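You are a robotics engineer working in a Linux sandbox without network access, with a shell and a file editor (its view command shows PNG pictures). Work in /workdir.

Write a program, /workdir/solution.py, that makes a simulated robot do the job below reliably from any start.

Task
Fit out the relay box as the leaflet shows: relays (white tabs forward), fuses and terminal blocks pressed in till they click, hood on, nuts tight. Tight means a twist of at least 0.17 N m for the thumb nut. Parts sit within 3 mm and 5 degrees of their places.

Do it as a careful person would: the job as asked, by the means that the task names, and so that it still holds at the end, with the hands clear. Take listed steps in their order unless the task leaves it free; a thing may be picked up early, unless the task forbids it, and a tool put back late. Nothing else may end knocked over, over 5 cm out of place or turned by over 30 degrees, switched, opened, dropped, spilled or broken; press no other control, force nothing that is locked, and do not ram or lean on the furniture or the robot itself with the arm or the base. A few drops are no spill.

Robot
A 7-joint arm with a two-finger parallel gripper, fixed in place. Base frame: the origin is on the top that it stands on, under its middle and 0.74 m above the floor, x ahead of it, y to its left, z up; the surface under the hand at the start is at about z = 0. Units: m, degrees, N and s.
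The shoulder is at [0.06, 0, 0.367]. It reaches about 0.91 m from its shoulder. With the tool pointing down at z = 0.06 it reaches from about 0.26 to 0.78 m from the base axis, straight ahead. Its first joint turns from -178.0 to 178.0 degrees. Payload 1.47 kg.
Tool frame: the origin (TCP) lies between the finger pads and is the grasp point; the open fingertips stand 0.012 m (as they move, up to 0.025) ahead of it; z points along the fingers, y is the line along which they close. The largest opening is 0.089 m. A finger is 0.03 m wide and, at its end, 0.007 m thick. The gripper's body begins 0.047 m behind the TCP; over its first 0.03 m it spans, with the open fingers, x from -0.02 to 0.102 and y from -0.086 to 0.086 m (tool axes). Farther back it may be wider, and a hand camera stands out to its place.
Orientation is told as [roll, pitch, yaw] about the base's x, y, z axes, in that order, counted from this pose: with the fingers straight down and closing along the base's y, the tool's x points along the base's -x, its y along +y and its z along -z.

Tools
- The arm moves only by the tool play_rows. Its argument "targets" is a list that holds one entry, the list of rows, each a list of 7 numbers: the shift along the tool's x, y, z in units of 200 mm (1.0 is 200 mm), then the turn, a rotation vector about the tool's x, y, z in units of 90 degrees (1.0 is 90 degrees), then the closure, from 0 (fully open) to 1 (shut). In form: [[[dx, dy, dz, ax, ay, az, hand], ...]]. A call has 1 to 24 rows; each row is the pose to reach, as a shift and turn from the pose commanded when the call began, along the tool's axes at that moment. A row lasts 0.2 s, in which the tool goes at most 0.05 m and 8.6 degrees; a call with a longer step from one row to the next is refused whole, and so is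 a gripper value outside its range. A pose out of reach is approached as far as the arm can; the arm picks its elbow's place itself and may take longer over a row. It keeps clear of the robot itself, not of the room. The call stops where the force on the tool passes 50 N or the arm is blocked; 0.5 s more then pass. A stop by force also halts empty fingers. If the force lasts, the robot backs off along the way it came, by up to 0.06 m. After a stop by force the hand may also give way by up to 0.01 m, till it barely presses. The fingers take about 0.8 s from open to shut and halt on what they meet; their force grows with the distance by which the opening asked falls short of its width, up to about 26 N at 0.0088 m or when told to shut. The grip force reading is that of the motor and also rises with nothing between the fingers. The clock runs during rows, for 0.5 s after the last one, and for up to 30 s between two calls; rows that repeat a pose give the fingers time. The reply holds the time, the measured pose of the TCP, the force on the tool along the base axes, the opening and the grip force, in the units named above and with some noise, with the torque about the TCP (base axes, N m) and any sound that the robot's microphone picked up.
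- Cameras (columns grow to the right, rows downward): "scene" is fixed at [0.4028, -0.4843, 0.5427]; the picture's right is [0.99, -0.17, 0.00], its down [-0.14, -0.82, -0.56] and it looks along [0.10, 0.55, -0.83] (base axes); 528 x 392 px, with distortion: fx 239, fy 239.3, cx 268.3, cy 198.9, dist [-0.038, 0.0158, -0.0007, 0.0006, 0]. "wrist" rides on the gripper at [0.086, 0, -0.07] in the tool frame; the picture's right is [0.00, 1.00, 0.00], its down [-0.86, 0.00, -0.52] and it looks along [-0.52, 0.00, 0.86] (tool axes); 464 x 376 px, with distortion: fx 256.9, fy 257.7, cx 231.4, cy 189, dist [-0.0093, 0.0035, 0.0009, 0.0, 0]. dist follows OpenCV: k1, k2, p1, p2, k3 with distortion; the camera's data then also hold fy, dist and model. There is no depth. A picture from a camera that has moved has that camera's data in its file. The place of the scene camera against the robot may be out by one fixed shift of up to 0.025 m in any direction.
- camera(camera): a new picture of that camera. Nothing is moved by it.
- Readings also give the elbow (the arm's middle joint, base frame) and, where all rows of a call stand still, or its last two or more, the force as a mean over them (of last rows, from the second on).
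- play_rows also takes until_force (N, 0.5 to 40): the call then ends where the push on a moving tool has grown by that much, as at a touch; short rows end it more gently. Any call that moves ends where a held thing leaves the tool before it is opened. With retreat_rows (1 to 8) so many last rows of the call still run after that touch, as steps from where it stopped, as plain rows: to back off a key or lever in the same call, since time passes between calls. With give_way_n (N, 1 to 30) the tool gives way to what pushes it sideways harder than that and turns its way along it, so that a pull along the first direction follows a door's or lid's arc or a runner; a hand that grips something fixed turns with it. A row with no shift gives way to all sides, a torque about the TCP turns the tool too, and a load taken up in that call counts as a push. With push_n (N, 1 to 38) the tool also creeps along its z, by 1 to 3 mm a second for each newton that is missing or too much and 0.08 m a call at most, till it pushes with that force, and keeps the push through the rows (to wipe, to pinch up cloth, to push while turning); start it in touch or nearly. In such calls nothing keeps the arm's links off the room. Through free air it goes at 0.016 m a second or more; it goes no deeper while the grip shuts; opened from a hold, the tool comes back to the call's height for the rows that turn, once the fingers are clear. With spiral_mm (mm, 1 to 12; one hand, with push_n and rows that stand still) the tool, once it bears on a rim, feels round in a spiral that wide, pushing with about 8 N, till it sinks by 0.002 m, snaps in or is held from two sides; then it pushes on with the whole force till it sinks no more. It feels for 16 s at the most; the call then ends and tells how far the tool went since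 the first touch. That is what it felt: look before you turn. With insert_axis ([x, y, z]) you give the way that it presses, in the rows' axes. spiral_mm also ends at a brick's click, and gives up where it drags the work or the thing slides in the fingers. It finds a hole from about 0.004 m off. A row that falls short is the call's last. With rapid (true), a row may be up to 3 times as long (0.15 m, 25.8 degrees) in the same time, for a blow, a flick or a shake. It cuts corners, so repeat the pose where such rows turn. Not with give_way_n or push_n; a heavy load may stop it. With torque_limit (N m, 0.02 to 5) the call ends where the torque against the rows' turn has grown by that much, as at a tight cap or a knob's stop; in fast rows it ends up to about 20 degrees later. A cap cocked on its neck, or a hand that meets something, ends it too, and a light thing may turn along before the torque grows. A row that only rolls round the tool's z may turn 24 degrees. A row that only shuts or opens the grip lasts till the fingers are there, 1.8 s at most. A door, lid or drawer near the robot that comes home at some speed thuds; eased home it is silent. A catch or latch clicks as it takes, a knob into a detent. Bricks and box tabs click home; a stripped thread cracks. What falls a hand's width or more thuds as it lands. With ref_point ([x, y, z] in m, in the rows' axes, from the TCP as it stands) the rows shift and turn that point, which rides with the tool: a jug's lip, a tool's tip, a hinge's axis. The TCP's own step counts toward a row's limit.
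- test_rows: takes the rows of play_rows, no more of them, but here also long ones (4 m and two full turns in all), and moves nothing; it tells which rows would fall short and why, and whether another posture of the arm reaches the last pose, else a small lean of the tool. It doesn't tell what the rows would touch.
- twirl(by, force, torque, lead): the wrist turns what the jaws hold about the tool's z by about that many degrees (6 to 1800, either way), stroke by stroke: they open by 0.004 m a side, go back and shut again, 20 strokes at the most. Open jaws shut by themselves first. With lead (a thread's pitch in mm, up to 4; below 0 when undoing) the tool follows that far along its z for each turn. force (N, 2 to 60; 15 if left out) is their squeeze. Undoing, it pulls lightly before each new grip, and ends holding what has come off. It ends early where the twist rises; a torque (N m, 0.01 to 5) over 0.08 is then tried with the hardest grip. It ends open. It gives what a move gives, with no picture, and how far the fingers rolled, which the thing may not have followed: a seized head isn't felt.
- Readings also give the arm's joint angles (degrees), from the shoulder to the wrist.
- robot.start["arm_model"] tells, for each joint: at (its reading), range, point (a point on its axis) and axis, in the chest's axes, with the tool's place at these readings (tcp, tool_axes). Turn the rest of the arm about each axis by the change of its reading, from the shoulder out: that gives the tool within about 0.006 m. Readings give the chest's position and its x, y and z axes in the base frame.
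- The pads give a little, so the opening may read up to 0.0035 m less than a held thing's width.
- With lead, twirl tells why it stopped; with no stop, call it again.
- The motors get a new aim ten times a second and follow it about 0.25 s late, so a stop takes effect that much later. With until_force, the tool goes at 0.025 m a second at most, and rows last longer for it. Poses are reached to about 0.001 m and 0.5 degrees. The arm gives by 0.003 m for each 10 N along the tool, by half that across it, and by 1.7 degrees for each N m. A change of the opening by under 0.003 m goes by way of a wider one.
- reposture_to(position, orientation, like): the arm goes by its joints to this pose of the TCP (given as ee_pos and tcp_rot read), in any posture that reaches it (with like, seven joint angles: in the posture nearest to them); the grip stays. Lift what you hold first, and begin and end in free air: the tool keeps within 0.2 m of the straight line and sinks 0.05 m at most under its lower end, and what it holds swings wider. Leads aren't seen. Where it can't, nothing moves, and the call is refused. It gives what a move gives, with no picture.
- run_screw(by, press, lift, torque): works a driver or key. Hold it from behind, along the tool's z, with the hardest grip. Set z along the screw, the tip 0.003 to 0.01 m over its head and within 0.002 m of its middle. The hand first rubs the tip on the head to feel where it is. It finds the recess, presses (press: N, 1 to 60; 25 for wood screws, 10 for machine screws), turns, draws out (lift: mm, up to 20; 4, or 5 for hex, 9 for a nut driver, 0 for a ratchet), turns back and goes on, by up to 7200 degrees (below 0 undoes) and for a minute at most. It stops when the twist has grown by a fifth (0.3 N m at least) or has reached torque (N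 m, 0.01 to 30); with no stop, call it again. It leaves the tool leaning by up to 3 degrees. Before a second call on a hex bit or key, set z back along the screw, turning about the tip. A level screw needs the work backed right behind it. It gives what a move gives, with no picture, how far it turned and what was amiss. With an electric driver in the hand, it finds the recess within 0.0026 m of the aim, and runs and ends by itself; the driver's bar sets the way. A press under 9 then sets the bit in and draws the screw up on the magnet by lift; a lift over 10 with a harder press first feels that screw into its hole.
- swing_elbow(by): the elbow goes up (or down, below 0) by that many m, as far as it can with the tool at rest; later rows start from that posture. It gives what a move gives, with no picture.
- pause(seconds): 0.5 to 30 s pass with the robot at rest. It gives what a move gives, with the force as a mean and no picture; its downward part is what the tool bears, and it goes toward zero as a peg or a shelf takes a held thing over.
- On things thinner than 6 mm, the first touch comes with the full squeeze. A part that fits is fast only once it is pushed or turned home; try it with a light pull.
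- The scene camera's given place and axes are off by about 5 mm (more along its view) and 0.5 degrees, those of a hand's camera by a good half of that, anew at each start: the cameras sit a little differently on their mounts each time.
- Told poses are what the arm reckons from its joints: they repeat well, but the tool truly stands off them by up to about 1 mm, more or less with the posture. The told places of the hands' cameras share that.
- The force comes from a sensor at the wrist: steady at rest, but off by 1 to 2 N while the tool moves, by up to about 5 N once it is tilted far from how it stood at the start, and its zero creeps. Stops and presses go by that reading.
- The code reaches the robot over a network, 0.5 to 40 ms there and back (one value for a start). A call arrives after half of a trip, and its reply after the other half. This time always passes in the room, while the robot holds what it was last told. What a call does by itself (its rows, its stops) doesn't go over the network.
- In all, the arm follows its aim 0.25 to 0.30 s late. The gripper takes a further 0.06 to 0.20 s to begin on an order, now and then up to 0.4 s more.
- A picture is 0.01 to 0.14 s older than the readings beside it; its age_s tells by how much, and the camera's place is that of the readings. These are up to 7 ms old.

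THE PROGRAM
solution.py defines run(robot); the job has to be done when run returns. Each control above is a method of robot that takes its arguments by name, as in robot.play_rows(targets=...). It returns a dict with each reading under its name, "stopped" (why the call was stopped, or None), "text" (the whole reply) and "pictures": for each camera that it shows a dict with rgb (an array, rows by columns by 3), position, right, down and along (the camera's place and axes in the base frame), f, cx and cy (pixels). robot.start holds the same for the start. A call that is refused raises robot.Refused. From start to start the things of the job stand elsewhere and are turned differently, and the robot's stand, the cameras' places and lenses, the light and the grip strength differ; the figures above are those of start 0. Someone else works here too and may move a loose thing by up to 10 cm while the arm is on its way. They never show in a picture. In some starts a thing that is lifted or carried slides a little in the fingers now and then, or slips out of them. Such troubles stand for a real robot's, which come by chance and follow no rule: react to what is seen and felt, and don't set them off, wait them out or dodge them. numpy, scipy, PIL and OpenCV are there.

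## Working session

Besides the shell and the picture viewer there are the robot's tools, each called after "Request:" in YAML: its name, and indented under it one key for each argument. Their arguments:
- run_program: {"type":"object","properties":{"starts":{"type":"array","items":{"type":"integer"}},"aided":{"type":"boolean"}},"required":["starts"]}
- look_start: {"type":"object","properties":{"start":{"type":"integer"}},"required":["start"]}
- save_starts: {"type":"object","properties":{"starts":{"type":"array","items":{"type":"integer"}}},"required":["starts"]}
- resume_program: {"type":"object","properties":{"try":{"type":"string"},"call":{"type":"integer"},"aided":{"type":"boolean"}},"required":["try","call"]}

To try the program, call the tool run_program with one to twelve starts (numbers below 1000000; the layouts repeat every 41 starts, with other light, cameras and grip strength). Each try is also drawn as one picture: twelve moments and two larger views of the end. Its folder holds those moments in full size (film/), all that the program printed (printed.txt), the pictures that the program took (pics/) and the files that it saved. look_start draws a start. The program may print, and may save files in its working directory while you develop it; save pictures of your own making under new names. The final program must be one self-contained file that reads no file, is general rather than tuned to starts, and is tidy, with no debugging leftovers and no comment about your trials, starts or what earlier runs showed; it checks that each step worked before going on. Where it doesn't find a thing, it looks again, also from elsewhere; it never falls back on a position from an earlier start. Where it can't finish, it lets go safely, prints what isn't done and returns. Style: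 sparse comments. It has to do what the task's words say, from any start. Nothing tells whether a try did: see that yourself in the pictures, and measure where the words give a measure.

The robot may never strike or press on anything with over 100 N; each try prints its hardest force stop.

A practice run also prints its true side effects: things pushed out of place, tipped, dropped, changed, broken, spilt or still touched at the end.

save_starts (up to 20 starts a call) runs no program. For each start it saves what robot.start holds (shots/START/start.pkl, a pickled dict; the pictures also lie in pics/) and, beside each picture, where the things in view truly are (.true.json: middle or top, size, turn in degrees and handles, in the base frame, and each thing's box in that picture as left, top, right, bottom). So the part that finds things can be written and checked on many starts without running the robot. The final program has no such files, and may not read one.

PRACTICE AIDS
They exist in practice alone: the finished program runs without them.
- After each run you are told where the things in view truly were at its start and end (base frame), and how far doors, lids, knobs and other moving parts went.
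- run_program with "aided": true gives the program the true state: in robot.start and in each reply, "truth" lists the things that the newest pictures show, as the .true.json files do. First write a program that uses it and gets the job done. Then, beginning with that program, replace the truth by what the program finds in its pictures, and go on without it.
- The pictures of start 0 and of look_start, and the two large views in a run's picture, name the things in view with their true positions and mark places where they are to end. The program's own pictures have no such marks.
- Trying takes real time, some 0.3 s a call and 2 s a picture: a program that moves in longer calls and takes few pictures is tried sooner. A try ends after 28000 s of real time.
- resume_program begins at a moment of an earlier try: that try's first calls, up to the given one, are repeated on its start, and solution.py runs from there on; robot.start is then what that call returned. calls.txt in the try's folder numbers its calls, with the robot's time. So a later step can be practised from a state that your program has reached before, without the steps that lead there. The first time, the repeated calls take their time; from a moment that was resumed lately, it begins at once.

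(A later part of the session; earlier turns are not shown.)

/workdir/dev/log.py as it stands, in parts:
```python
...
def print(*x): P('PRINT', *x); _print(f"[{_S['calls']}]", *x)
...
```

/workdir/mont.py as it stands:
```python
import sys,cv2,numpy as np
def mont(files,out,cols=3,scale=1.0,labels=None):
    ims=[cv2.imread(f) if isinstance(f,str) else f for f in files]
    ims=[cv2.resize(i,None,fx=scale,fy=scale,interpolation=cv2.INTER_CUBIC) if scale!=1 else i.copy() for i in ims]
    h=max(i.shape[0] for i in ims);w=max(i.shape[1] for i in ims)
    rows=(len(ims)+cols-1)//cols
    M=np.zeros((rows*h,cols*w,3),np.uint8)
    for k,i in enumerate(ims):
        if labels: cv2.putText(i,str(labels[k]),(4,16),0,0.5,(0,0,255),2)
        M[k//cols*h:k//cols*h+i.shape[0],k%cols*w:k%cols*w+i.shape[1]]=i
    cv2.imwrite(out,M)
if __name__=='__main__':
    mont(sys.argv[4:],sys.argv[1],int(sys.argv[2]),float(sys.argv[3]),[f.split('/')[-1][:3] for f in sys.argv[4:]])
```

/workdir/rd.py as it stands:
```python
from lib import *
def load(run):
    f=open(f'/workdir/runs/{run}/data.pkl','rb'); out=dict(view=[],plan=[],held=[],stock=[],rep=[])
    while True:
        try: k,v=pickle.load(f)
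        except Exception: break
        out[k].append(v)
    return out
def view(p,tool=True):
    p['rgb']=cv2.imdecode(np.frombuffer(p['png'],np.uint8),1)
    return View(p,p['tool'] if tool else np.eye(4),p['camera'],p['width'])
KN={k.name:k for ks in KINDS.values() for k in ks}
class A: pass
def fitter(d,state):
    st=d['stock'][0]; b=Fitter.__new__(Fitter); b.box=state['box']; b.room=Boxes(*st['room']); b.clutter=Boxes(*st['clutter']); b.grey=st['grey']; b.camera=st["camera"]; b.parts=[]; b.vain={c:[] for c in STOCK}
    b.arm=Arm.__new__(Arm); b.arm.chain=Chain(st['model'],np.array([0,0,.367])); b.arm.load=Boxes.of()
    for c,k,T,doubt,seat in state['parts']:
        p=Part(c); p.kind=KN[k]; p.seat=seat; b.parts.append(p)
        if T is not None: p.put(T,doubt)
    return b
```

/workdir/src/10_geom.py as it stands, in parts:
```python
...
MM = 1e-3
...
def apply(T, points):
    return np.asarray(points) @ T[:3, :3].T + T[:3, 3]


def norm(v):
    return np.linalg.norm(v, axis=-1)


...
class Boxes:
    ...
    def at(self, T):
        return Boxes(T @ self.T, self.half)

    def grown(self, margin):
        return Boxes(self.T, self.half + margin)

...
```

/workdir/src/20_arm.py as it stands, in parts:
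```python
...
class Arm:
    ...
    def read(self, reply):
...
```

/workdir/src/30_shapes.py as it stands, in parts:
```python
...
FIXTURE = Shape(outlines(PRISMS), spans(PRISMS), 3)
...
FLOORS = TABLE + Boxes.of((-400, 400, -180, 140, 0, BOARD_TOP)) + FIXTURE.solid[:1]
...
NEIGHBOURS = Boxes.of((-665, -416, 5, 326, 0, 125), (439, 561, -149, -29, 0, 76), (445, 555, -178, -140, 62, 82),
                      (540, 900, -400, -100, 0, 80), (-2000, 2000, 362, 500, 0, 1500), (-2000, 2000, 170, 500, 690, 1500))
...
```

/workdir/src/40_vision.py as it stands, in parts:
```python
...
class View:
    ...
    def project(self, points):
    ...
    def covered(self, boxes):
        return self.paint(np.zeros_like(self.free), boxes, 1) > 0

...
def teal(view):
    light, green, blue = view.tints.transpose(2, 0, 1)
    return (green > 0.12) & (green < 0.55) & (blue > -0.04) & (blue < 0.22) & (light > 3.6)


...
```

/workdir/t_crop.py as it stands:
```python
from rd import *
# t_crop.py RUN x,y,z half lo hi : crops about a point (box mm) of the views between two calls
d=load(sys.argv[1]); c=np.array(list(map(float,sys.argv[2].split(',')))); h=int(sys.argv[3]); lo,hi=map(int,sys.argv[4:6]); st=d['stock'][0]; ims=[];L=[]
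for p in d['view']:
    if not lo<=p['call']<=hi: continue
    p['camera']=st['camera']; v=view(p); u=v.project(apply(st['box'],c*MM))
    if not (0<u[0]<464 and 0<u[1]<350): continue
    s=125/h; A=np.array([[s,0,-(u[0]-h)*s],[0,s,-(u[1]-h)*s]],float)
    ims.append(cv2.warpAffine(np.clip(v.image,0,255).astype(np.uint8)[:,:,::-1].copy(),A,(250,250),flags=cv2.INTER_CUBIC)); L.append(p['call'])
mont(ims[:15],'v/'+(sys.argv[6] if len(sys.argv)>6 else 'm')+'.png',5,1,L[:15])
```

```bash
cd /workdir; export OMP_NUM_THREADS=1 OPENBLAS_NUM_THREADS=1; python lg.py 024_start175 0 60| cut -c1-200; python t_crop.py 024_start175 374,133,13 50 0 520; cat lg.py; cat dev/log.py
```

```text
[25 69s] locate white fuse q0.00 [376.9 134.7 24.1] lean 72 2 from 11
[29 75s] locate white fuse q0.70 [374.6 133.4 13.1] lean 87 2 from 8
[34 84s] locate white fuse q0.00 [371.1 131.5 23.7] lean 72 2 from 11
   ... 5 more
[56 122s] locate blue relay q0.42 [419.2 -42.4 19.2] lean 53 2 from 1
[59 126s] locate blue relay q0.40 [419.4 -42.5 19.1] lean 53 3 from 1
[59 126s] locate blue relay q0.40 [419.3 -42.5 19.1] lean 53 3 from 4
import sys,re
run=sys.argv[1]; lo,hi=(int(sys.argv[2]),int(sys.argv[3])) if len(sys.argv)>3 else (0,10**9)
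last=None;n=0
for l in open(f'/workdir/runs/{run}/log.txt'):
    m=re.match(r'\[(\d+) ',l)
    if m and not lo<=int(m[1])<=hi: continue
    if '  pic' in l or '] stock' in l: continue
    l=re.sub(r' +',' ',l.rstrip()).replace("play_rows ","").replace("'until_force': ","uf").replace("the force on the tool changed by as much as was asked","TOUCH").replace('stopped in row','row')
    l=re.sub(r'time_s:.*chest axes.*\]\] \|','',l)
    key=' '.join(l.split()[2:5])
    if key==last and ('REFUSED' in key or 'locate' in key):
        n+=1
        if n>2: continue
    else:
        if n>2: print(f'   ... {n-2} more')
        n=0
    last=key; print(l[:210])


# ---- dev logging
import pickle as _pk, time as _tm, traceback as _tb, sys as _sys
np.set_printoptions(precision=1, suppress=True, linewidth=220)
_LOG = open('log.txt', 'w'); _DATA = open('data.pkl', 'wb'); _S = dict(n=0, calls=0, t=0, b=None)
_print = print
def P(*x): _print(f"[{_S['calls']} {_S['t']:.0f}s]", *x, file=_LOG, flush=True)
def print(*x): P('PRINT', *x); _print(f"[{_S['calls']}]", *x)
def _six(A, B): return motion(A, B) * np.repeat([1e3, 180 / np.pi], 3)
def _inbox(T):
    b = _S['b']
    return (apply(inv(b.box), T[:3, 3]) * 1e3) if b.box is not None else T[:3, 3] * 1e3
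class _Robot:
    def __init__(s, r): s.r = r; s.start = r.start; s.Refused = r.Refused
    def __getattr__(s, name):
        def f(**a):
            _S['calls'] += 1; _a = _S['b'].arm; _rep = dict(q0=_a.joints.copy(), like=a.get('like'), held=len(_a.load.T), call=_S['calls'])
            try: o = getattr(s.r, name)(**a)
            except s.r.Refused as e: P('REFUSED', name, e, _S['b'].arm.joints, np.array(a.get('like', []))); _pk.dump(('rep', _rep), _DATA); raise
            _S['t'] = o.get('time_s', _S['t'])
            if name == 'reposture_to': _pk.dump(('rep', dict(_rep, q1=np.array(o['joint angles']))), _DATA)
            if name == 'camera':
                p = o['pictures']['wrist']; b = _S['b']; who = [f.name for f in _tb.extract_stack()[-5:-1]]
                _pk.dump(('view', dict({k: v for k, v in p.items() if k != 'rgb'}, png=cv2.imencode('.png', p['rgb'])[1].tobytes(), tool=b.arm.pose.copy(), width=b.arm.width, n=_S['n'], call=_S['calls'], who=who, truth=o.get('truth'), camera=b.camera, box=b.box, grey=b.grey)), _DATA); _DATA.flush()
                P('  pic', _S['n'], who[-3:]); _S['n'] += 1
            elif name == 'test_rows': 'every row' in o['text'] or P('  test', o['text'][:200].replace('\n', ' '), _S['b'].arm.joints)
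            else:
                opts = {k: v for k, v in a.items() if k not in ('targets', 'position', 'orientation', 'like', 'insert_axis')}
                if opts or o['stopped'] or o.get('heard'):
                    T = shift(o['ee_pos'])
                    P('    ', name, opts, _inbox(T), 'F', np.array(o['ft_force']), 'w%.1f' % (o['gripper_width'] * 1e3), (o['stopped'] or '')[:300 if name == 'twirl' else 75], o.get('heard') or '', o.get('the tool went since the first touch') or '', [o.get('fingers rolled'), o.get('strokes')] if name == 'twirl' else '')
            return o
        return f
def _wrap(cls, name, after):
    old = getattr(cls, name)
    def f(self, *a, **k):
        r = old(self, *a, **k); after(self, r, *a); return r
    setattr(cls, name, f)
def _state(b): return [(p.colour, p.kind.name, p.pose, p.doubt, p.seat) for p in b.parts]
_wrap(Bench, 'take_stock', lambda b, r, *a: [P('stock', p, *(() if p.pose is None else (_inbox(p.pose), 'lean %.0f' % lean(p.pose)))) for p in b.parts] + [_pk.dump(('stock', dict(box=b.box, camera=b.camera, grey=b.grey, parts=_state(b), model=b.robot.start['arm_model'], room=(b.room.T, b.room.half), clutter=(b.clutter.T, b.clutter.half))), _DATA)])
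_wrap(Bench, 'locate', lambda b, r, p, v, c: b.box is not None and _S['n'] > 9 and P('  locate', p.colour, r[1].name, 'q%.2f' % r[0], _inbox(r[2]), 'lean %.0f' % lean(r[2]), len(v), 'from %.0f' % (1e3 * norm(c - r[2][:3, 3]))))
_wrap(Bench, 'shown', lambda b, r, p, v, T: (len(v) == 1 or (r is not None and r < .3)) and P('  shown', p, r if r is None else round(r, 2), 's%.2f' % support(v, p.kind.shape, T)[0], _six(p.pose, T)))
def _plan(b, r, p):
    m = r[0]; _pk.dump(('plan', dict(call=_S['calls'], part=b.parts.index(p), parts=_state(b), box=b.box)), _DATA)
    P('PLAN', p, r[1], 'c%.0f w%.0f+%.0f tilt %.0f/%.0f' % (m.cost, m.width * 1e3, (m.opening - m.width) * 1e3, lean(p.pose @ m.grasp @ DOWN), lean(m.goal @ m.grasp @ DOWN)), _inbox(p.pose), '->', _inbox(m.goal))
_wrap(Fitter, 'plan', _plan)
_planned = Fitter.plan
def _tryplan(b, p):
    try: return _planned(b, p)
    except Trouble: _pk.dump(('plan', dict(call=_S['calls'], part=b.parts.index(p), parts=_state(b), box=b.box)), _DATA); raise
Fitter.plan = _tryplan
_wrap(Fitter, 'take', lambda b, r, p, m: P('  took w%.1f' % (b.arm.width * 1e3), _six(inv(m.grasp), r)))
def _hand(b, r, p, held):
    _pk.dump(('held', dict(n=_S['n'] - 1, colour=p.colour, kind=p.kind.name, prior=held, found=r)), _DATA)
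    P('  in hand', _six(held, r), 'w%.1f' % (b.arm.width * 1e3))
_wrap(Fitter, 'in_hand', _hand)
_wrap(Fitter, 'proud', lambda b, r, goal, held: P('  proud %.1f' % (r * 1e3), 'off', _six(inv(b.box) @ goal, inv(b.box) @ b.arm.pose @ held)))
def _swing(a, r, pose, q):
    if not r or np.abs(a.joints - q).max() > 45: P('  swing', r, a.joints.round(), q.round())
_wrap(Arm, 'swing', _swing)
_init = Bench.__init__
def _new(self, robot): _S['b'] = self; _init(self, robot)
Bench.__init__ = _new
_run = run
def run(robot):
    try: _run(_Robot(robot))
    except Exception: P(_tb.format_exc()); _print(_tb.format_exc()[-500:])
    P('END cpu %.0f' % _tm.process_time(), [str(p) for p in _S['b'].parts if p.seat is None]); _DATA.close()
```

View /workdir/v/m.png

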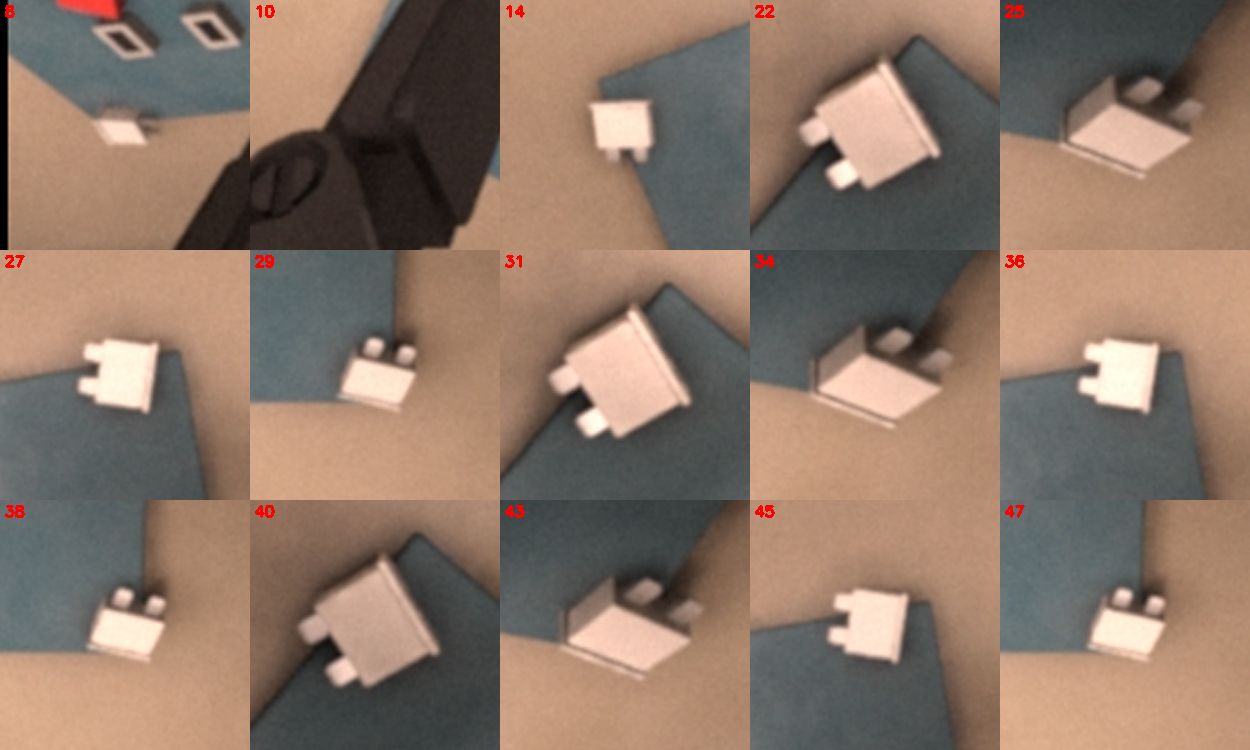

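```bash
cd /workdir; export OMP_NUM_THREADS=1 OPENBLAS_NUM_THREADS=1; cat > t_w3.py <<'E'
from rd import *
d=load('024_start175'); st=d['stock'][0]; print(st['grey'])
board=FLOORS[1:2].at(st['box'])
for p in d['view']:
    if p['call']>50: break
    p['camera']=st['camera']; v=view(p); u=v.project(apply(st['box'],np.array([374.4,133.5,18])*MM))
    if not (0<u[0]<464 and 0<u[1]<350): continue
    t=v.tints[int(u[1])-2:int(u[1])+3,int(u[0])-2:int(u[0])+3].mean((0,1))
    m=teal(v)&v.covered(board)
    m2=v.covered(board)&(v.free>0)
    print(p['call'],np.round(t-st['grey'],2).tolist(), 'board',m.sum(), np.round(np.median(v.tints[m],0)-[0,.22,.06]-st['grey'],2).tolist(), np.round(np.median(v.tints[m2],0)-[0,.22,.06]-st['grey'],2).tolist(), v.image[int(u[1]),int(u[0])])
E
python t_w3.py; cat t_white.py | head -40; cat t_insp.py
```

```text
[ 4.7  -0.09 -0.04]
8 [0.74, -0.04, -0.05] board 3083 [-0.01, 0.0, 0.0] [0.01, -0.1, -0.03] [255. 229. 209.]
10 [-0.94, -0.11, -0.03] board 1453 [0.04, 0.0, 0.0] [0.09, -0.09, -0.02] [47. 37. 33.]
14 [0.77, 0.0, -0.06] board 26 [0.06, -0.0, -0.0] [0.04, -0.1, -0.02] [254. 231. 209.]
22 [0.62, -0.1, -0.07] board 0 [nan, nan, nan] [-0.12, -0.1, -0.02] [235. 193. 169.]
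25 [0.62, -0.1, -0.06] board 2160 [-0.42, -0.0, -0.01] [-0.37, -0.06, -0.02] [234. 194. 174.]
27 [0.81, 0.06, -0.05] board 3 [-0.74, 0.0, 0.18] [0.03, -0.09, -0.02] [255. 246. 224.]
29 [0.77, 0.0, -0.06] board 563 [-0.01, -0.0, -0.0] [-0.03, -0.08, -0.02] [255. 232. 211.]
31 [0.66, -0.11, -0.07] board 2 [-1.0, 0.0, 0.16] [-0.07, -0.1, -0.02] [247. 202. 181.]
34 [0.68, -0.1, -0.07] board 1788 [-0.33, -0.0, -0.01] [-0.3, -0.06, -0.02] [255. 211. 189.]
36 [0.82, 0.08, -0.05] board 4 [-0.64, 0.0, 0.18] [0.06, -0.09, -0.02] [255. 254. 229.]
38 [0.79, 0.04, -0.06] board 653 [0.03, -0.0, -0.0] [0.01, -0.08, -0.02] [255. 242. 218.]
40 [0.46, -0.1, -0.07] board 0 [nan, nan, nan] [-0.28, -0.1, -0.02] [199. 164. 144.]
43 [0.66, -0.1, -0.07] board 1802 [-0.36, -0.01, -0.01] [-0.32, -0.06, -0.02] [243. 199. 180.]
45 [0.76, -0.01, -0.05] board 4 [-0.76, 0.01, 0.19] [-0.03, -0.09, -0.02] [253. 228. 208.]
47 [0.79, 0.04, -0.06] board 549 [0.02, -0.01, -0.0] [0.0, -0.08, -0.02] [254. 242. 220.]
49 [0.45, -0.11, -0.08] board 0 [nan, nan, nan] [-0.3, -0.1, -0.02] [197. 160. 142.]
from rd import *
import glob
np.set_printoptions(precision=1,suppress=True)
for run in sorted(glob.glob('runs/01[67]_*')):
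    d=load(run[5:])
    for i,h in enumerate(d['held']):
        if h['colour']!='white': continue
        p=d['view'][h['n']]; v=view(p,False); k=KN[h['kind']]; held=h['prior']
        ray, down = unit(held[:3, 3] - v.eye), unit(-p['tool'][2, :3] * [1, 0, 1]); across=np.cross(ray,[0,1,0])
        s=np.arange(-8, 16.1, 0.5); slid = shift(s[:, None] * MM * (down if abs(down @ across) > 0.5 else across)) @ held
        m=support([v],k.shape,slid)-np.abs(s)*.015
        print(run[-7:],i,'tilt %.0f'%lean(p['tool']@DOWN),'edges only %.1f'%s[m.argmax()],'%.2f %.2f'%(m.max(),m[16]),'was',(h['found']-held)[:3,3]*1e3)
# re-runs the close looks for nuts and white fuses
from rd import *
from t_stock2 import truth, colour_of
from multiprocessing import Pool
import glob,re
cv2.setNumThreads(1)
np.set_printoptions(precision=0,suppress=True)
def one(run):
    d=load(run); out=[]; T=truth(run)
    for l in open(f'/workdir/runs/{run}/log.txt'):
        m=re.match(r'\[(\d+) \d+s\]\s+locate (black|white) \w+ q(\S+) \[([^\]]*)\] lean (\d+) (\d) from',l)
        if not m: continue
        call=int(m[1]); V=[p for p in d['view'] if p['call']<=call][-int(m[6]):]
        if V[-1]['call']!=call or not all('inspect' in p['who'] and 'recover' not in p['who'] for p in V) or (out and out[-1][1]==call): continue
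        st=([p for p in d['plan'] if p['call']>=call] or d['plan'][-1:])[0]; b=fitter(d,st)
        c=b.at(*map(float,m[4].split())); p=min((p for p in b.parts if p.colour==m[2] and p.seat is None),key=lambda p:9 if p.pose is None else norm(p.last-c),default=None)
        if p is None: continue
        q,k,P=b.locate(p,[view(x) for x in V],c); X=apply(P,k.corners); cc=(X.max(0)+X.min(0))/2
        e=min([norm(cc-t['centre'])*1e3 for t in T if colour_of(t['name'])==p.colour]+[999])
        out.append((run,call,m[2],float(m[3]),q,len(V),apply(inv(b.box),P[:3,3])*1e3,norm(P[:3,3]-c)*1e3,e,lean(P)))
    return out
if __name__=='__main__':
    runs=sys.argv[1:] or [r.split('/')[-1] for r in sorted(glob.glob('runs/01[78]_start*'))]
    R=sum(Pool(2).map(one,runs),[]); print(len(R),np.median([r[3] for r in R])*100,np.median([r[4] for r in R])*100)
    for r in R:
        if min(r[3:5])<.55 or r[7]>3: print(r[0],r[1],r[2],'old %.2f new %.2f n%d'%r[3:6],r[6],'d%.0f e%.0f lean %.0f'%r[7:])
numpy/_core/fromnumeric.py:3860: RuntimeWarning: Mean of empty slice.
  return _methods._mean(a, axis=axis, dtype=dtype,
numpy/_core/_methods.py:136: RuntimeWarning: invalid value encountered in divide
  ret = um.true_divide(
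```

```bash
cd /workdir; export OMP_NUM_THREADS=1 OPENBLAS_NUM_THREADS=1; cat > t_grey.py <<'E'
from rd import *
import glob
np.set_printoptions(precision=2,suppress=True,linewidth=200)
for run in sorted(glob.glob('runs/01[789]_start*')+glob.glob('runs/02[0-9]_start*')):
    try: d=load(run[5:])
    except Exception: continue
    if not d['stock']: continue
    st=d['stock'][0]; box=st['box']; board=FLOORS[1:2].grown([-.01,-.01,0]).at(box); rest=(FIXTURE.solid+NEIGHBOURS).at(box)
    V=[]
    for p in d['view']:
        if 'find_fixture' in p['who'] or 'survey' in p['who'] and len(V)<9:
            p['camera']=st['camera']; V.append(view(p))
        else: break
    t=np.concatenate([v.tints[v.covered(board)&~v.covered(rest)&(v.free>0)] for v in V])
    m=np.median(t,0); near=norm((t-m)[:,1:])<.08; m2=np.median(t[near],0)
    print(run[5:],len(V),'old',st['grey']+[0,.22,.06],'diff',m-[0,.22,.06]-st['grey'],m2-[0,.22,.06]-st['grey'],'%.2f'%near.mean())
E
python t_grey.py 2>&1 | tail -70; cat src/30_shapes.py
```

```text
017_start41 9 old [4.89 0.22 0.05] diff [ 0.01 -0.   -0.  ] [0.01 0.   0.  ] 0.85
017_start44 9 old [4.81 0.26 0.11] diff [ 0.01 -0.   -0.  ] [0. 0. 0.] 0.86
017_start48 9 old [4.92 0.16 0.04] diff [ 0.01 -0.01 -0.  ] [ 0.   -0.01 -0.  ] 0.82
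017_start50 9 old [4.83 0.25 0.11] diff [ 0. -0. -0.] [-0.  0.  0.] 0.78
017_start51 9 old [4.84 0.24 0.08] diff [ 0.01 -0.   -0.  ] [0.01 0.   0.  ] 0.83
017_start52 9 old [4.8  0.22 0.07] diff [ 0.   -0.01 -0.  ] [0. 0. 0.] 0.81
017_start56 9 old [4.82 0.26 0.12] diff [ 0. -0. -0.] [0. 0. 0.] 0.85
017_start60 9 old [4.88 0.26 0.12] diff [ 0.01 -0.   -0.  ] [0. 0. 0.] 0.81
017_start62 9 old [4.77 0.22 0.1 ] diff [ 0.01 -0.   -0.  ] [0. 0. 0.] 0.80
017_start64 9 old [4.89 0.25 0.1 ] diff [ 0.01 -0.   -0.  ] [0. 0. 0.] 0.83
017_start67 9 old [4.97 0.3  0.12] diff [ 0.01 -0.    0.  ] [0.   0.01 0.  ] 0.82
017_start68 9 old [4.95 0.22 0.1 ] diff [ 0.01 -0.   -0.  ] [0. 0. 0.] 0.84
018_start53 9 old [4.96 0.21 0.04] diff [ 0.01 -0.01 -0.  ] [0. 0. 0.] 0.81
018_start54 9 old [4.87 0.19 0.05] diff [ 0.02 -0.01 -0.  ] [ 0. -0. -0.] 0.84
018_start55 9 old [4.87 0.25 0.09] diff [ 0.02 -0.   -0.  ] [0. 0. 0.] 0.85
018_start57 9 old [4.83 0.23 0.09] diff [ 0.01 -0.   -0.  ] [0. 0. 0.] 0.83
018_start69 9 old [4.96 0.25 0.11] diff [ 0.01 -0.   -0.  ] [0. 0. 0.] 0.85
018_start72 9 old [4.93 0.21 0.09] diff [ 0.01 -0.01 -0.  ] [0. 0. 0.] 0.81
018_start73 9 old [4.82 0.23 0.09] diff [ 0.01 -0.   -0.  ] [0. 0. 0.] 0.86
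018_start74 9 old [4.85 0.2  0.07] diff [ 0.02 -0.01 -0.  ] [ 0. -0. -0.] 0.76
018_start75 9 old [4.86 0.26 0.08] diff [ 0.01 -0.   -0.  ] [-0.  0.  0.] 0.76
018_start78 9 old [4.9  0.23 0.1 ] diff [ 0.02 -0.01 -0.  ] [0. 0. 0.] 0.81
018_start79 9 old [4.94 0.26 0.08] diff [ 0.01 -0.   -0.  ] [-0.  0.  0.] 0.81
018_start97 9 old [5.   0.21 0.07] diff [ 0.01 -0.   -0.  ] [0. 0. 0.] 0.86
019_start58 9 old [4.9  0.22 0.06] diff [ 0.01 -0.   -0.  ] [-0.  0.  0.] 0.82
019_start59 9 old [4.85 0.25 0.14] diff [ 0.01 -0.   -0.  ] [0. 0. 0.] 0.83
019_start61 9 old [4.86 0.24 0.07] diff [ 0.01 -0.   -0.  ] [0. 0. 0.] 0.85
019_start63 9 old [4.76 0.24 0.07] diff [ 0. -0. -0.] [-0.  0.  0.] 0.80
019_start65 9 old [4.84 0.25 0.06] diff [ 0.01 -0.   -0.  ] [0. 0. 0.] 0.80
019_start66 9 old [4.95 0.28 0.12] diff [ 0.01 -0.   -0.  ] [-0.  0.  0.] 0.81
019_start70 9 old [5.03 0.25 0.14] diff [ 0.01 -0.   -0.  ] [0.01 0.   0.  ] 0.85
019_start71 9 old [5.05 0.2  0.09] diff [ 0.01 -0.   -0.  ] [ 0.01 -0.    0.  ] 0.85
019_start76 9 old [4.83 0.2  0.05] diff [ 0.01 -0.01 -0.  ] [ 0. -0.  0.] 0.81
019_start77 9 old [4.88 0.25 0.11] diff [ 0.01 -0.   -0.  ] [0. 0. 0.] 0.81
019_start80 9 old [5.07 0.24 0.08] diff [ 0.01 -0.   -0.  ] [0. 0. 0.] 0.84
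019_start81 9 old [4.89 0.26 0.09] diff [ 0.01 -0.   -0.  ] [0. 0. 0.] 0.86
020_start100 9 old [4.88 0.26 0.1 ] diff [ 0.01 -0.   -0.  ] [0. 0. 0.] 0.85
020_start104 9 old [4.8  0.24 0.1 ] diff [ 0.01 -0.   -0.  ] [0. 0. 0.] 0.79
020_start111 9 old [4.88 0.25 0.11] diff [ 0.01 -0.   -0.  ] [0. 0. 0.] 0.85
020_start112 9 old [4.86 0.25 0.09] diff [ 0.01 -0.   -0.  ] [0. 0. 0.] 0.84
020_start117 9 old [5.08 0.23 0.06] diff [ 0.01 -0.01 -0.  ] [0. 0. 0.] 0.81
020_start118 9 old [4.88 0.22 0.07] diff [ 0.01 -0.   -0.  ] [0. 0. 0.] 0.83
020_start121 9 old [4.85 0.23 0.06] diff [ 0.01 -0.   -0.  ] [0.01 0.   0.  ] 0.85
020_start122 9 old [4.9  0.21 0.1 ] diff [ 0.01 -0.   -0.  ] [0. 0. 0.] 0.86
020_start96 9 old [5.12 0.18 0.04] diff [ 0.01 -0.   -0.  ] [ 0. -0. -0.] 0.87
020_start99 9 old [5.02 0.24 0.11] diff [ 0.01 -0.   -0.  ] [0. 0. 0.] 0.83
024_start164 9 old [4.85 0.22 0.05] diff [ 0.01 -0.   -0.  ] [0. 0. 0.] 0.83
024_start169 9 old [4.88 0.21 0.03] diff [ 0.01 -0.01 -0.  ] [ 0. -0.  0.] 0.81
024_start172 9 old [4.76 0.2  0.06] diff [ 0.01 -0.01 -0.  ] [ 0. -0.  0.] 0.82
024_start175 9 old [4.7  0.13 0.02] diff [ 0.04 -0.09 -0.02] [ 0.04 -0.08 -0.02] 0.80
024_start178 9 old [4.79 0.25 0.07] diff [ 0.01 -0.   -0.  ] [0.01 0.   0.  ] 0.86
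024_start184 9 old [4.84 0.17 0.06] diff [ 0.01 -0.01 -0.  ] [ 0. -0. -0.] 0.84
024_start188 9 old [4.89 0.22 0.06] diff [ 0.01 -0.01 -0.  ] [0. 0. 0.] 0.81
024_start193 9 old [4.97 0.24 0.07] diff [ 0.01 -0.   -0.  ] [0. 0. 0.] 0.85
024_start197 9 old [4.92 0.18 0.05] diff [ 0.01 -0.01 -0.  ] [ 0.01 -0.   -0.  ] 0.79
024_start198 9 old [5.05 0.22 0.11] diff [ 0.01 -0.01 -0.  ] [0. 0. 0.] 0.78
024_start200 9 old [4.88 0.17 0.05] diff [ 0.01 -0.01 -0.  ] [ 0. -0. -0.] 0.81
024_start201 9 old [4.93 0.3  0.14] diff [0.01 0.   0.  ] [0.01 0.01 0.  ] 0.83
# ---------------------------------------------------------------- the things

def slab(x, y, a, b):
    return np.array([x, y]) + np.array([[-a, -b], [a, -b], [a, b], [-a, b]]) / 2


def ring(x, y, radius, count):
    a = np.arange(count) * 2 * np.pi / count
    return np.c_[x + radius * np.cos(a), y + radius * np.sin(a)]


def outlines(prisms):
    """The edges of upright prisms (outline, bottom, top, which): two ends, two normals, whether only an outline.

    t, b and s choose the top, bottom and side edges; capitals count only where they are an outline.
    """
    for outline, z0, z1, which in prisms:
        low, high = (np.c_[outline, np.full(len(outline), z)] for z in (z0, z1))
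        side = unit(np.cross(np.roll(low, -1, 0) - low, UP))
        for i in range(len(low)):
            for key, *edge in (("t", high[i - 1], high[i], side[i - 1], UP), ("b", low[i - 1], low[i], side[i - 1], -UP),
                               ("s", low[i], high[i], side[i - 1], side[i])):
                if key in which.lower():
                    yield *edge, key not in which


class Shape:
    """Points along edges, and the boxes that make up the solid."""

    def __init__(self, edges, solid, step=2.5):
        self.solid, rows = solid, []
        for a, b, m, n, outline in edges:
            count = max(1, int(norm(b - a) / step))
            rows += [[*(a + u / (count + 1) * (b - a)) * MM, *unit(b - a), *m, *n, outline] for u in range(1, count + 1)]
        self.points, self.tangents, self.left, self.right, outline = np.split(np.array(rows), [3, 6, 9, 12], 1)
        self.outline = outline[:, 0] > 0

    def visible(self, eyes):
        """Indices of eye and point, for each point that an eye sees."""
        d = unit(eyes[:, None] - self.points)
        a, b = (d * self.left).sum(-1), (d * self.right).sum(-1)
        least = np.minimum(a, b)
        k, i = np.nonzero(np.where(self.outline, a * b < 0, (np.maximum(a, b) > 0) & ((least < 0) | (least > 0.12))))
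        free = ~self.solid.hide(eyes[k], self.points[i] + d[k, i] * MM)
        return k[free], i[free]


def spans(prisms):
    return Boxes.of(*[(o[:, 0].min(), o[:, 0].max(), o[:, 1].min(), o[:, 1].max(), z0, z1) for o, z0, z1, _ in prisms])


# Outlines of the open fingers, as the wrist camera sees them.
FINGERTIPS = Shape([(np.array(a) * [1, side, 1], np.array(b) * [1, side, 1], -UP, -UP, False) for side in (-1, 1)
                    for a, b in (((9, 44.35, 10.4), (-9, 44.35, 10.4)), ((-14.2, 44.35, 6), (-14.2, 44.35, -22)),
                                 ((15.4, 51.8, 6), (15.4, 51.8, -8)), ((14.3, 46.8, 11), (14.3, 50.2, 11)))], Boxes.of(), 1)

# The fixture, in the frame of the box: x to the right, y to the back, z up from the table.
BOARD_TOP, BASE_TOP, NEST_TOP, SOCKET_TOP, STUD_TOP = 8, 27, 17, 37, 85
BOARD = (0, -20, 800, 320)
SOCKET_X = (-54, -18, 18, 54)
RELAY_Y, FUSE_Y, HEADER_Y = 43, -3, -53
HEADER_X = {6: -75, 3: -22, 5: 29, 4: 80}
STUDS = ((-87, 17), (87, 17))
NESTS = {"relay": [(165 + 50 * k, 55, 19, 26) for k in range(4)],
         "fuse": [(165 + 50 * k, -20, 12, 30) for k in range(4)],
         **{ways: [(135 + 60 * k, -110, 8 + 5.08 * ways, 16)] for k, ways in enumerate((3, 5, 4, 6))}}
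SOCKETS = ([(slab(x, RELAY_Y, 17.8, 29.7), BASE_TOP, SOCKET_TOP, "TSB") for x in SOCKET_X]
           + [(slab(x, FUSE_Y, 13.7, 27.6), BASE_TOP, SOCKET_TOP, "TSB") for x in SOCKET_X]
           + [(slab(x, HEADER_Y, 5.6 + 5.08 * ways, 13.8), BASE_TOP, SOCKET_TOP, "TSB") for ways, x in HEADER_X.items()])
PRISMS = ([(slab(0, 0, 219.5, 149.5), BOARD_TOP, BASE_TOP, "t")] + SOCKETS
          + [(slab(*nest), BOARD_TOP, NEST_TOP, "t") for row in NESTS.values() for nest in row]
          + [(ring(*stud, r, 12), z0, z1, "S") for stud in STUDS for r, z0, z1 in ((4.5, BASE_TOP, 73), (2.4, 73, STUD_TOP))])
FIXTURE = Shape(outlines(PRISMS), spans(PRISMS), 3)
TABLE = Boxes.of((-2000, 2000, -2000, 2000, -100, 0))
FLOORS = TABLE + Boxes.of((-400, 400, -180, 140, 0, BOARD_TOP)) + FIXTURE.solid[:1]
BRACKETS = Boxes.of(*[(a * 94, a * 118.5, b * 59, b * 83.5, BOARD_TOP, NEST_TOP) for a in (-1, 1) for b in (-1, 1)])
# The tub, the label feeder and its label, the blocks beside it, the wall and what hangs on it.
NEIGHBOURS = Boxes.of((-665, -416, 5, 326, 0, 125), (439, 561, -149, -29, 0, 76), (445, 555, -178, -140, 62, 82),
                      (540, 900, -400, -100, 0, 80), (-2000, 2000, 362, 500, 0, 1500), (-2000, 2000, 170, 500, 690, 1500))
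EASEL = shift(0, 0.155, 0) @ turn("x", 63)
LEAFLET = Boxes.of((-215, 215, -4, 300, -60, 5), (-215, 215, 30, 200, -170, -60))
LABEL = Boxes.of((-68, 68, -168, -142, 0, BOARD_TOP))


PAINTS = ("body", "metal", "tab")


class Kind:
    """A sort of part, z up, with its origin in the middle of its body. Pieces are prisms and their paints."""

    def __init__(self, name, size, pieces, solid=None):
        self.name, self.half = name, np.array(size) * MM / 2
        prisms = [piece[:4] for piece in pieces if piece[4] in ("body", "metal", "clear")]
        self.shape = Shape(outlines(piece[:4] for piece in pieces), spans(prisms) if solid is None else solid, 2)
        self.corners = np.array([(*p, z) for outline, *heights, _ in prisms for p in outline for z in heights]) * MM
        self.rests = ConvexHull(self.corners).equations
        spots = [(*spot, paint) for *prism, paint in pieces if paint in PAINTS for spot in faces(*prism[:3])]
        self.skin = Shape([(p - n / 100, p + n / 100, n, n, False) for p, n, _, _ in spots], self.shape.solid)
        self.area = np.array([area for _, _, area, _ in spots])
        self.paint = np.array([PAINTS.index(paint) for *_, paint in spots])


def faces(outline, z0, z1):
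    """Spots (point, normal, area) on the faces of a prism."""
    step = np.clip(np.sort([*np.ptp(outline, axis=0), z1 - z0])[1] / 3, 2.2, 4.5)

    def shares(length):
        count = max(1, round(length / step))
        return (np.arange(count) + 0.5) / count
    sides = unit(np.cross(np.c_[outline - np.roll(outline, 1, 0), 0 * outline[:, 0]], UP))
    for a, b, n in zip(np.roll(outline, 1, 0), outline, sides):
        grid = list(product(shares(norm(b - a)), shares(z1 - z0)))
        for u, v in grid:
            yield np.r_[a + u * (b - a), z0 + v * (z1 - z0)], n, norm(b - a) * (z1 - z0) / len(grid)
    size = np.ptp(outline, axis=0)
    grid = outline.min(0) + size * np.array(list(product(*map(shares, size))))
    for p in grid:
        if (((p - outline) * sides[:, :2]).sum(1) < 0).all():
            yield np.r_[p, z1], UP, size.prod() / len(grid)
            yield np.r_[p, z0], -UP, size.prod() / len(grid)


def block(ways):
    length, screws = 2 + 5.08 * ways, 5.08 * (np.arange(ways) - (ways - 1) / 2)
    return Kind(ways, (length, 13, 17),
                [(slab(0, 0, length, 13), -8.5, 8.5, "tsb", "body"), (slab(0, 0, length - 4, 6), -16.5, -8.5, "Sb", "body")]
                + [(slab(x, 0, 3, 13.1), -3.7, 1.3, "tsb", None) for x in screws]
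                + [(ring(x, 0, 2.2, 4), 8.5, 8.6, "t", None) for x in screws])


RELAY = Kind("relay", (16, 28, 28), [(slab(0, 0, 16, 28), -14, 14, "tsb", "body"), (slab(0, -8, 7, 6), 14, 14.4, "t", "tab"),
                                     (slab(0, -7, 4, 2), -22, -14, "SB", "metal"), (slab(0, 7, 9, 2), -22, -14, "SB", "metal")])
FUSE = Kind("fuse", (10, 26, 22), [(slab(0, 0, 10, 26), -11, 9, "sb", "body"), (slab(0, 0, 12, 28), 9, 11, "tSB", "body")]
            + [(slab(0, y, 2, 6.5), -19, -11, "SB", "metal") for y in (-7.2, 7.2)])
BLOCKS = [block(ways) for ways in HEADER_X]
NUT = Kind("nut", (24.4, 24.4, 10), [(ring(0, 0, 12.2, 32), -5, 5, "tbS", "body"), (ring(0, 0, 7, 16), -9, -5, "bS", "body"),
                                     (ring(0, 0, 2.8, 8), -9, 5, "tb", None)],
           Boxes.of(*[(-11.3, 11.3, -4.7, 4.7, -5, 5)] * 4, *[(-5.3, 5.3, -5.3, 5.3, -9, 0)] * 2).at(turn("z", np.arange(6) * 45)))
HOOD = Kind("hood", (48, 12, 24), [(slab(0, 0, 48, 11), -11, 11, "tsb", "body"), (slab(0, 0, 208, 102), -59, -13, "tS", "clear")])
PLUGS = [RELAY, FUSE, *BLOCKS]
KINDS = {"hood": [HOOD], "blue": [RELAY], "orange": [RELAY], "green": BLOCKS, "red": [FUSE], "yellow": [FUSE],
         "purple": [FUSE], "black": [NUT], "white": [FUSE]}
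```

```bash
cd /workdir; export OMP_NUM_THREADS=1 OPENBLAS_NUM_THREADS=1; ls shots | tr '\n' ' '; ls shots/123 shots/123/pics; cat t_board.py; cat t_first.py; cat lib.py; python - <<'E'
import json,glob
print(open(glob.glob('/workdir/shots/123/pics/*scene*.true.json')[0]).read()[:1500])
E
```

```text
0 1 10 102 106 11 12 123 124 125 126 127 128 129 13 130 131 132 133 134 135 136 137 138 139 14 140 141 142 143 144 145 146 147 148 149 15 150 151 152 153 154 155 156 157 158 159 16 160 161 162 17 18 19 2 20 21 22 23 24 25 26 27 28 29 3 30 31 32 33 34 35 36 37 38 39 4 40 41 42 5 6 7 8 9 shots/123:
pics
start.pkl

shots/123/pics:
000_scene.json
000_scene.png
000_scene.true.json
000_wrist.json
000_wrist.png
000_wrist.true.json
from lib import *
from layouts import boardpose
for s in range(43):
    d=pickle.load(open(f'shots/{s}/start.pkl','rb'))
    t=time.time(); sc,B=find_board([View(p) for p in d['pictures'].values()]); b=boardpose(s)
    if b is None: print(s,round(sc,2),B[:2,3],heading(B[:3,0])); continue
    T=shift(b[1]);T[:3,:3]=b[0];T=T@shift(0,.02,0)
    o=offset(T,B); print(s,round(sc,2),o[:2]*1e3,round(np.degrees(o[5]),1),round(time.time()-t,1),end=' | ')
from lib import *
import glob
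class Go(Exception): pass
class R:
    Refused=KeyError
    def __init__(s,st): s.start=st
    def play_rows(s,targets,**k):
        if np.abs(np.array(targets)[0,:,:6]).max()<1e-6: return s.start
        raise Go('rows')
    def reposture_to(s,**k): raise Go('swing')
for f in sorted(glob.glob('shots/*/start.pkl'))[int(sys.argv[1])::2]:
    st=pickle.load(open(f,'rb')); b=Fitter(R(st)); t=time.time()
    try: b.find_fixture()
    except Go as e: out=str(e)
    except Trouble as e: out='TROUBLE '+str(e)
    a=b.arm; o=b.obstacles()
    print(f.split('/')[1],out,apply(inv(b.box),a.pose[:3,3]).round(2),'%.0f %.0f %.1fs'%(hand(a.width).gap(a.pose,o,.1)[0]*1e3,a.chain.gap(a.joints,o)*1e3,time.time()-t),'' if len(b.room.T)>1 else 'NOBOARD',flush=True)
import glob as _g
for _f in sorted(_g.glob('/workdir/src/[0-8]*.py')):
    exec(compile(open(_f).read(),_f,'exec'))
import pickle,time,sys,json
from mont import mont
np.set_printoptions(precision=2,suppress=True,linewidth=200)
def dots(v,shape,T,s=3,c=None,r=None,extra=None):
    k,i=shape.visible(apply(inv(T),v.eye)[None]); uv=v.project(apply(T,shape.points[i]))
    c=uv.mean(0) if c is None else np.array(c); r=np.abs(uv-c).max(0)+8 if r is None else np.array(r)
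    M=np.array([[s,0,-(c[0]-r[0])*s],[0,s,-(c[1]-r[1])*s]],float)
    o=cv2.warpAffine(np.clip(v.image,0,255).astype(np.uint8)[:,:,::-1],M,(int(2*r[0]*s),int(2*r[1]*s)),flags=cv2.INTER_CUBIC)
    for q in (uv-c+r)*s: cv2.circle(o,(int(q[0]*16),int(q[1]*16)),12,(255,0,255),-1,cv2.LINE_AA,4)
    return o
STARTS=[2,6,9,10,11,19,21,27,28,31,34,38]
import os
CAL=pickle.load(open('/workdir/cal3.pkl','rb')) if os.path.exists('/workdir/cal3.pkl') else {}
def dataset(s,run='010',raw=False):
    d=pickle.load(open(f'/workdir/runs/{run}_start{s}/data.pkl','rb')); V=[]
    if s in CAL and not raw: d['box'],d['camera']=CAL[s]
    for p in d['views']:
        p['rgb']=cv2.imdecode(np.frombuffer(p['png'],np.uint8),1)
        v=View(p,p['tool'],d['camera'],p['width']); v.tag=p['tag']; v.width=p['width']; V.append(v)
    d['V']=V; return d
def cut(v,X,r=36,s=1.6):
    c=v.project(np.array(X)); M=np.array([[s,0,-(c[0]-r)*s],[0,s,-(c[1]-r)*s]],float)
    return cv2.warpAffine(np.clip(v.image,0,255).astype(np.uint8)[:,:,::-1],M,(int(2*r*s),int(2*r*s)),flags=cv2.INTER_CUBIC)[::-1,::-1].copy()
{"time_s": 0.0, "things": [{"name": "clear hood", "centre": [0.346, 0.17, 0.044], "size": [0.208, 0.102, 0.071], "yaw": -45.0, "tilt": 0, "foot_top_z": [0.008, 0.079], "box": [111, 233, 181, 262]}, {"name": "blue relay", "centre": [0.662, -0.035, 0.026], "size": [0.016, 0.028, 0.036], "yaw": 177.0, "tilt": 0, "foot_top_z": [0.008, 0.044], "box": [244, 233, 252, 244]}, {"name": "orange relay", "centre": [0.618, -0.335, 0.026], "size": [0.016, 0.028, 0.036], "yaw": -103.0, "tilt": 0, "foot_top_z": [0.008, 0.044], "box": [292, 282, 304, 296]}, {"name": "orange relay", "centre": [0.711, -0.156, 0.026], "size": [0.016, 0.028, 0.036], "yaw": -33.0, "tilt": 0, "foot_top_z": [0.008, 0.044], "box": [276, 242, 281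, 253]}, {"name": "blue relay", "centre": [0.627, 0.019, 0.026], "size": [0.016, 0.028, 0.036], "yaw": 101.0, "tilt": 0, "foot_top_z": [0.008, 0.044], "box": [229, 231, 237, 242]}, {"name": "red fuse", "centre": [0.529, -0.373, 0.005], "size": [0.012, 0.028, 0.03], "yaw": 128.0, "tilt": 87, "foot_top_z": [-0.001, 0.012], "box": [280, 315, 292, 328]}, {"name": "yellow fuse", "centre": [0.326, -0.013, 0.013], "size": [0.012, 0.028, 0.03], "yaw": 62.0, "tilt": 87, "foot_top_z": [0.007, 0.02], "box": [154, 275, 165, 285]}, {"name": "purple fuse", "centre": [0.484, -0.308, 0.005], "size": [0.012, 0.028, 0.03], "yaw": 109.0, "tilt": 87, "foot_top_z": [-0.001, 0.012], "box": [250, 308, 264, 322]}, {"name": "white fuse", "centre": [0.766, -0.149, 0.013], "size": [0.012, 0.028, 0.03], 
```

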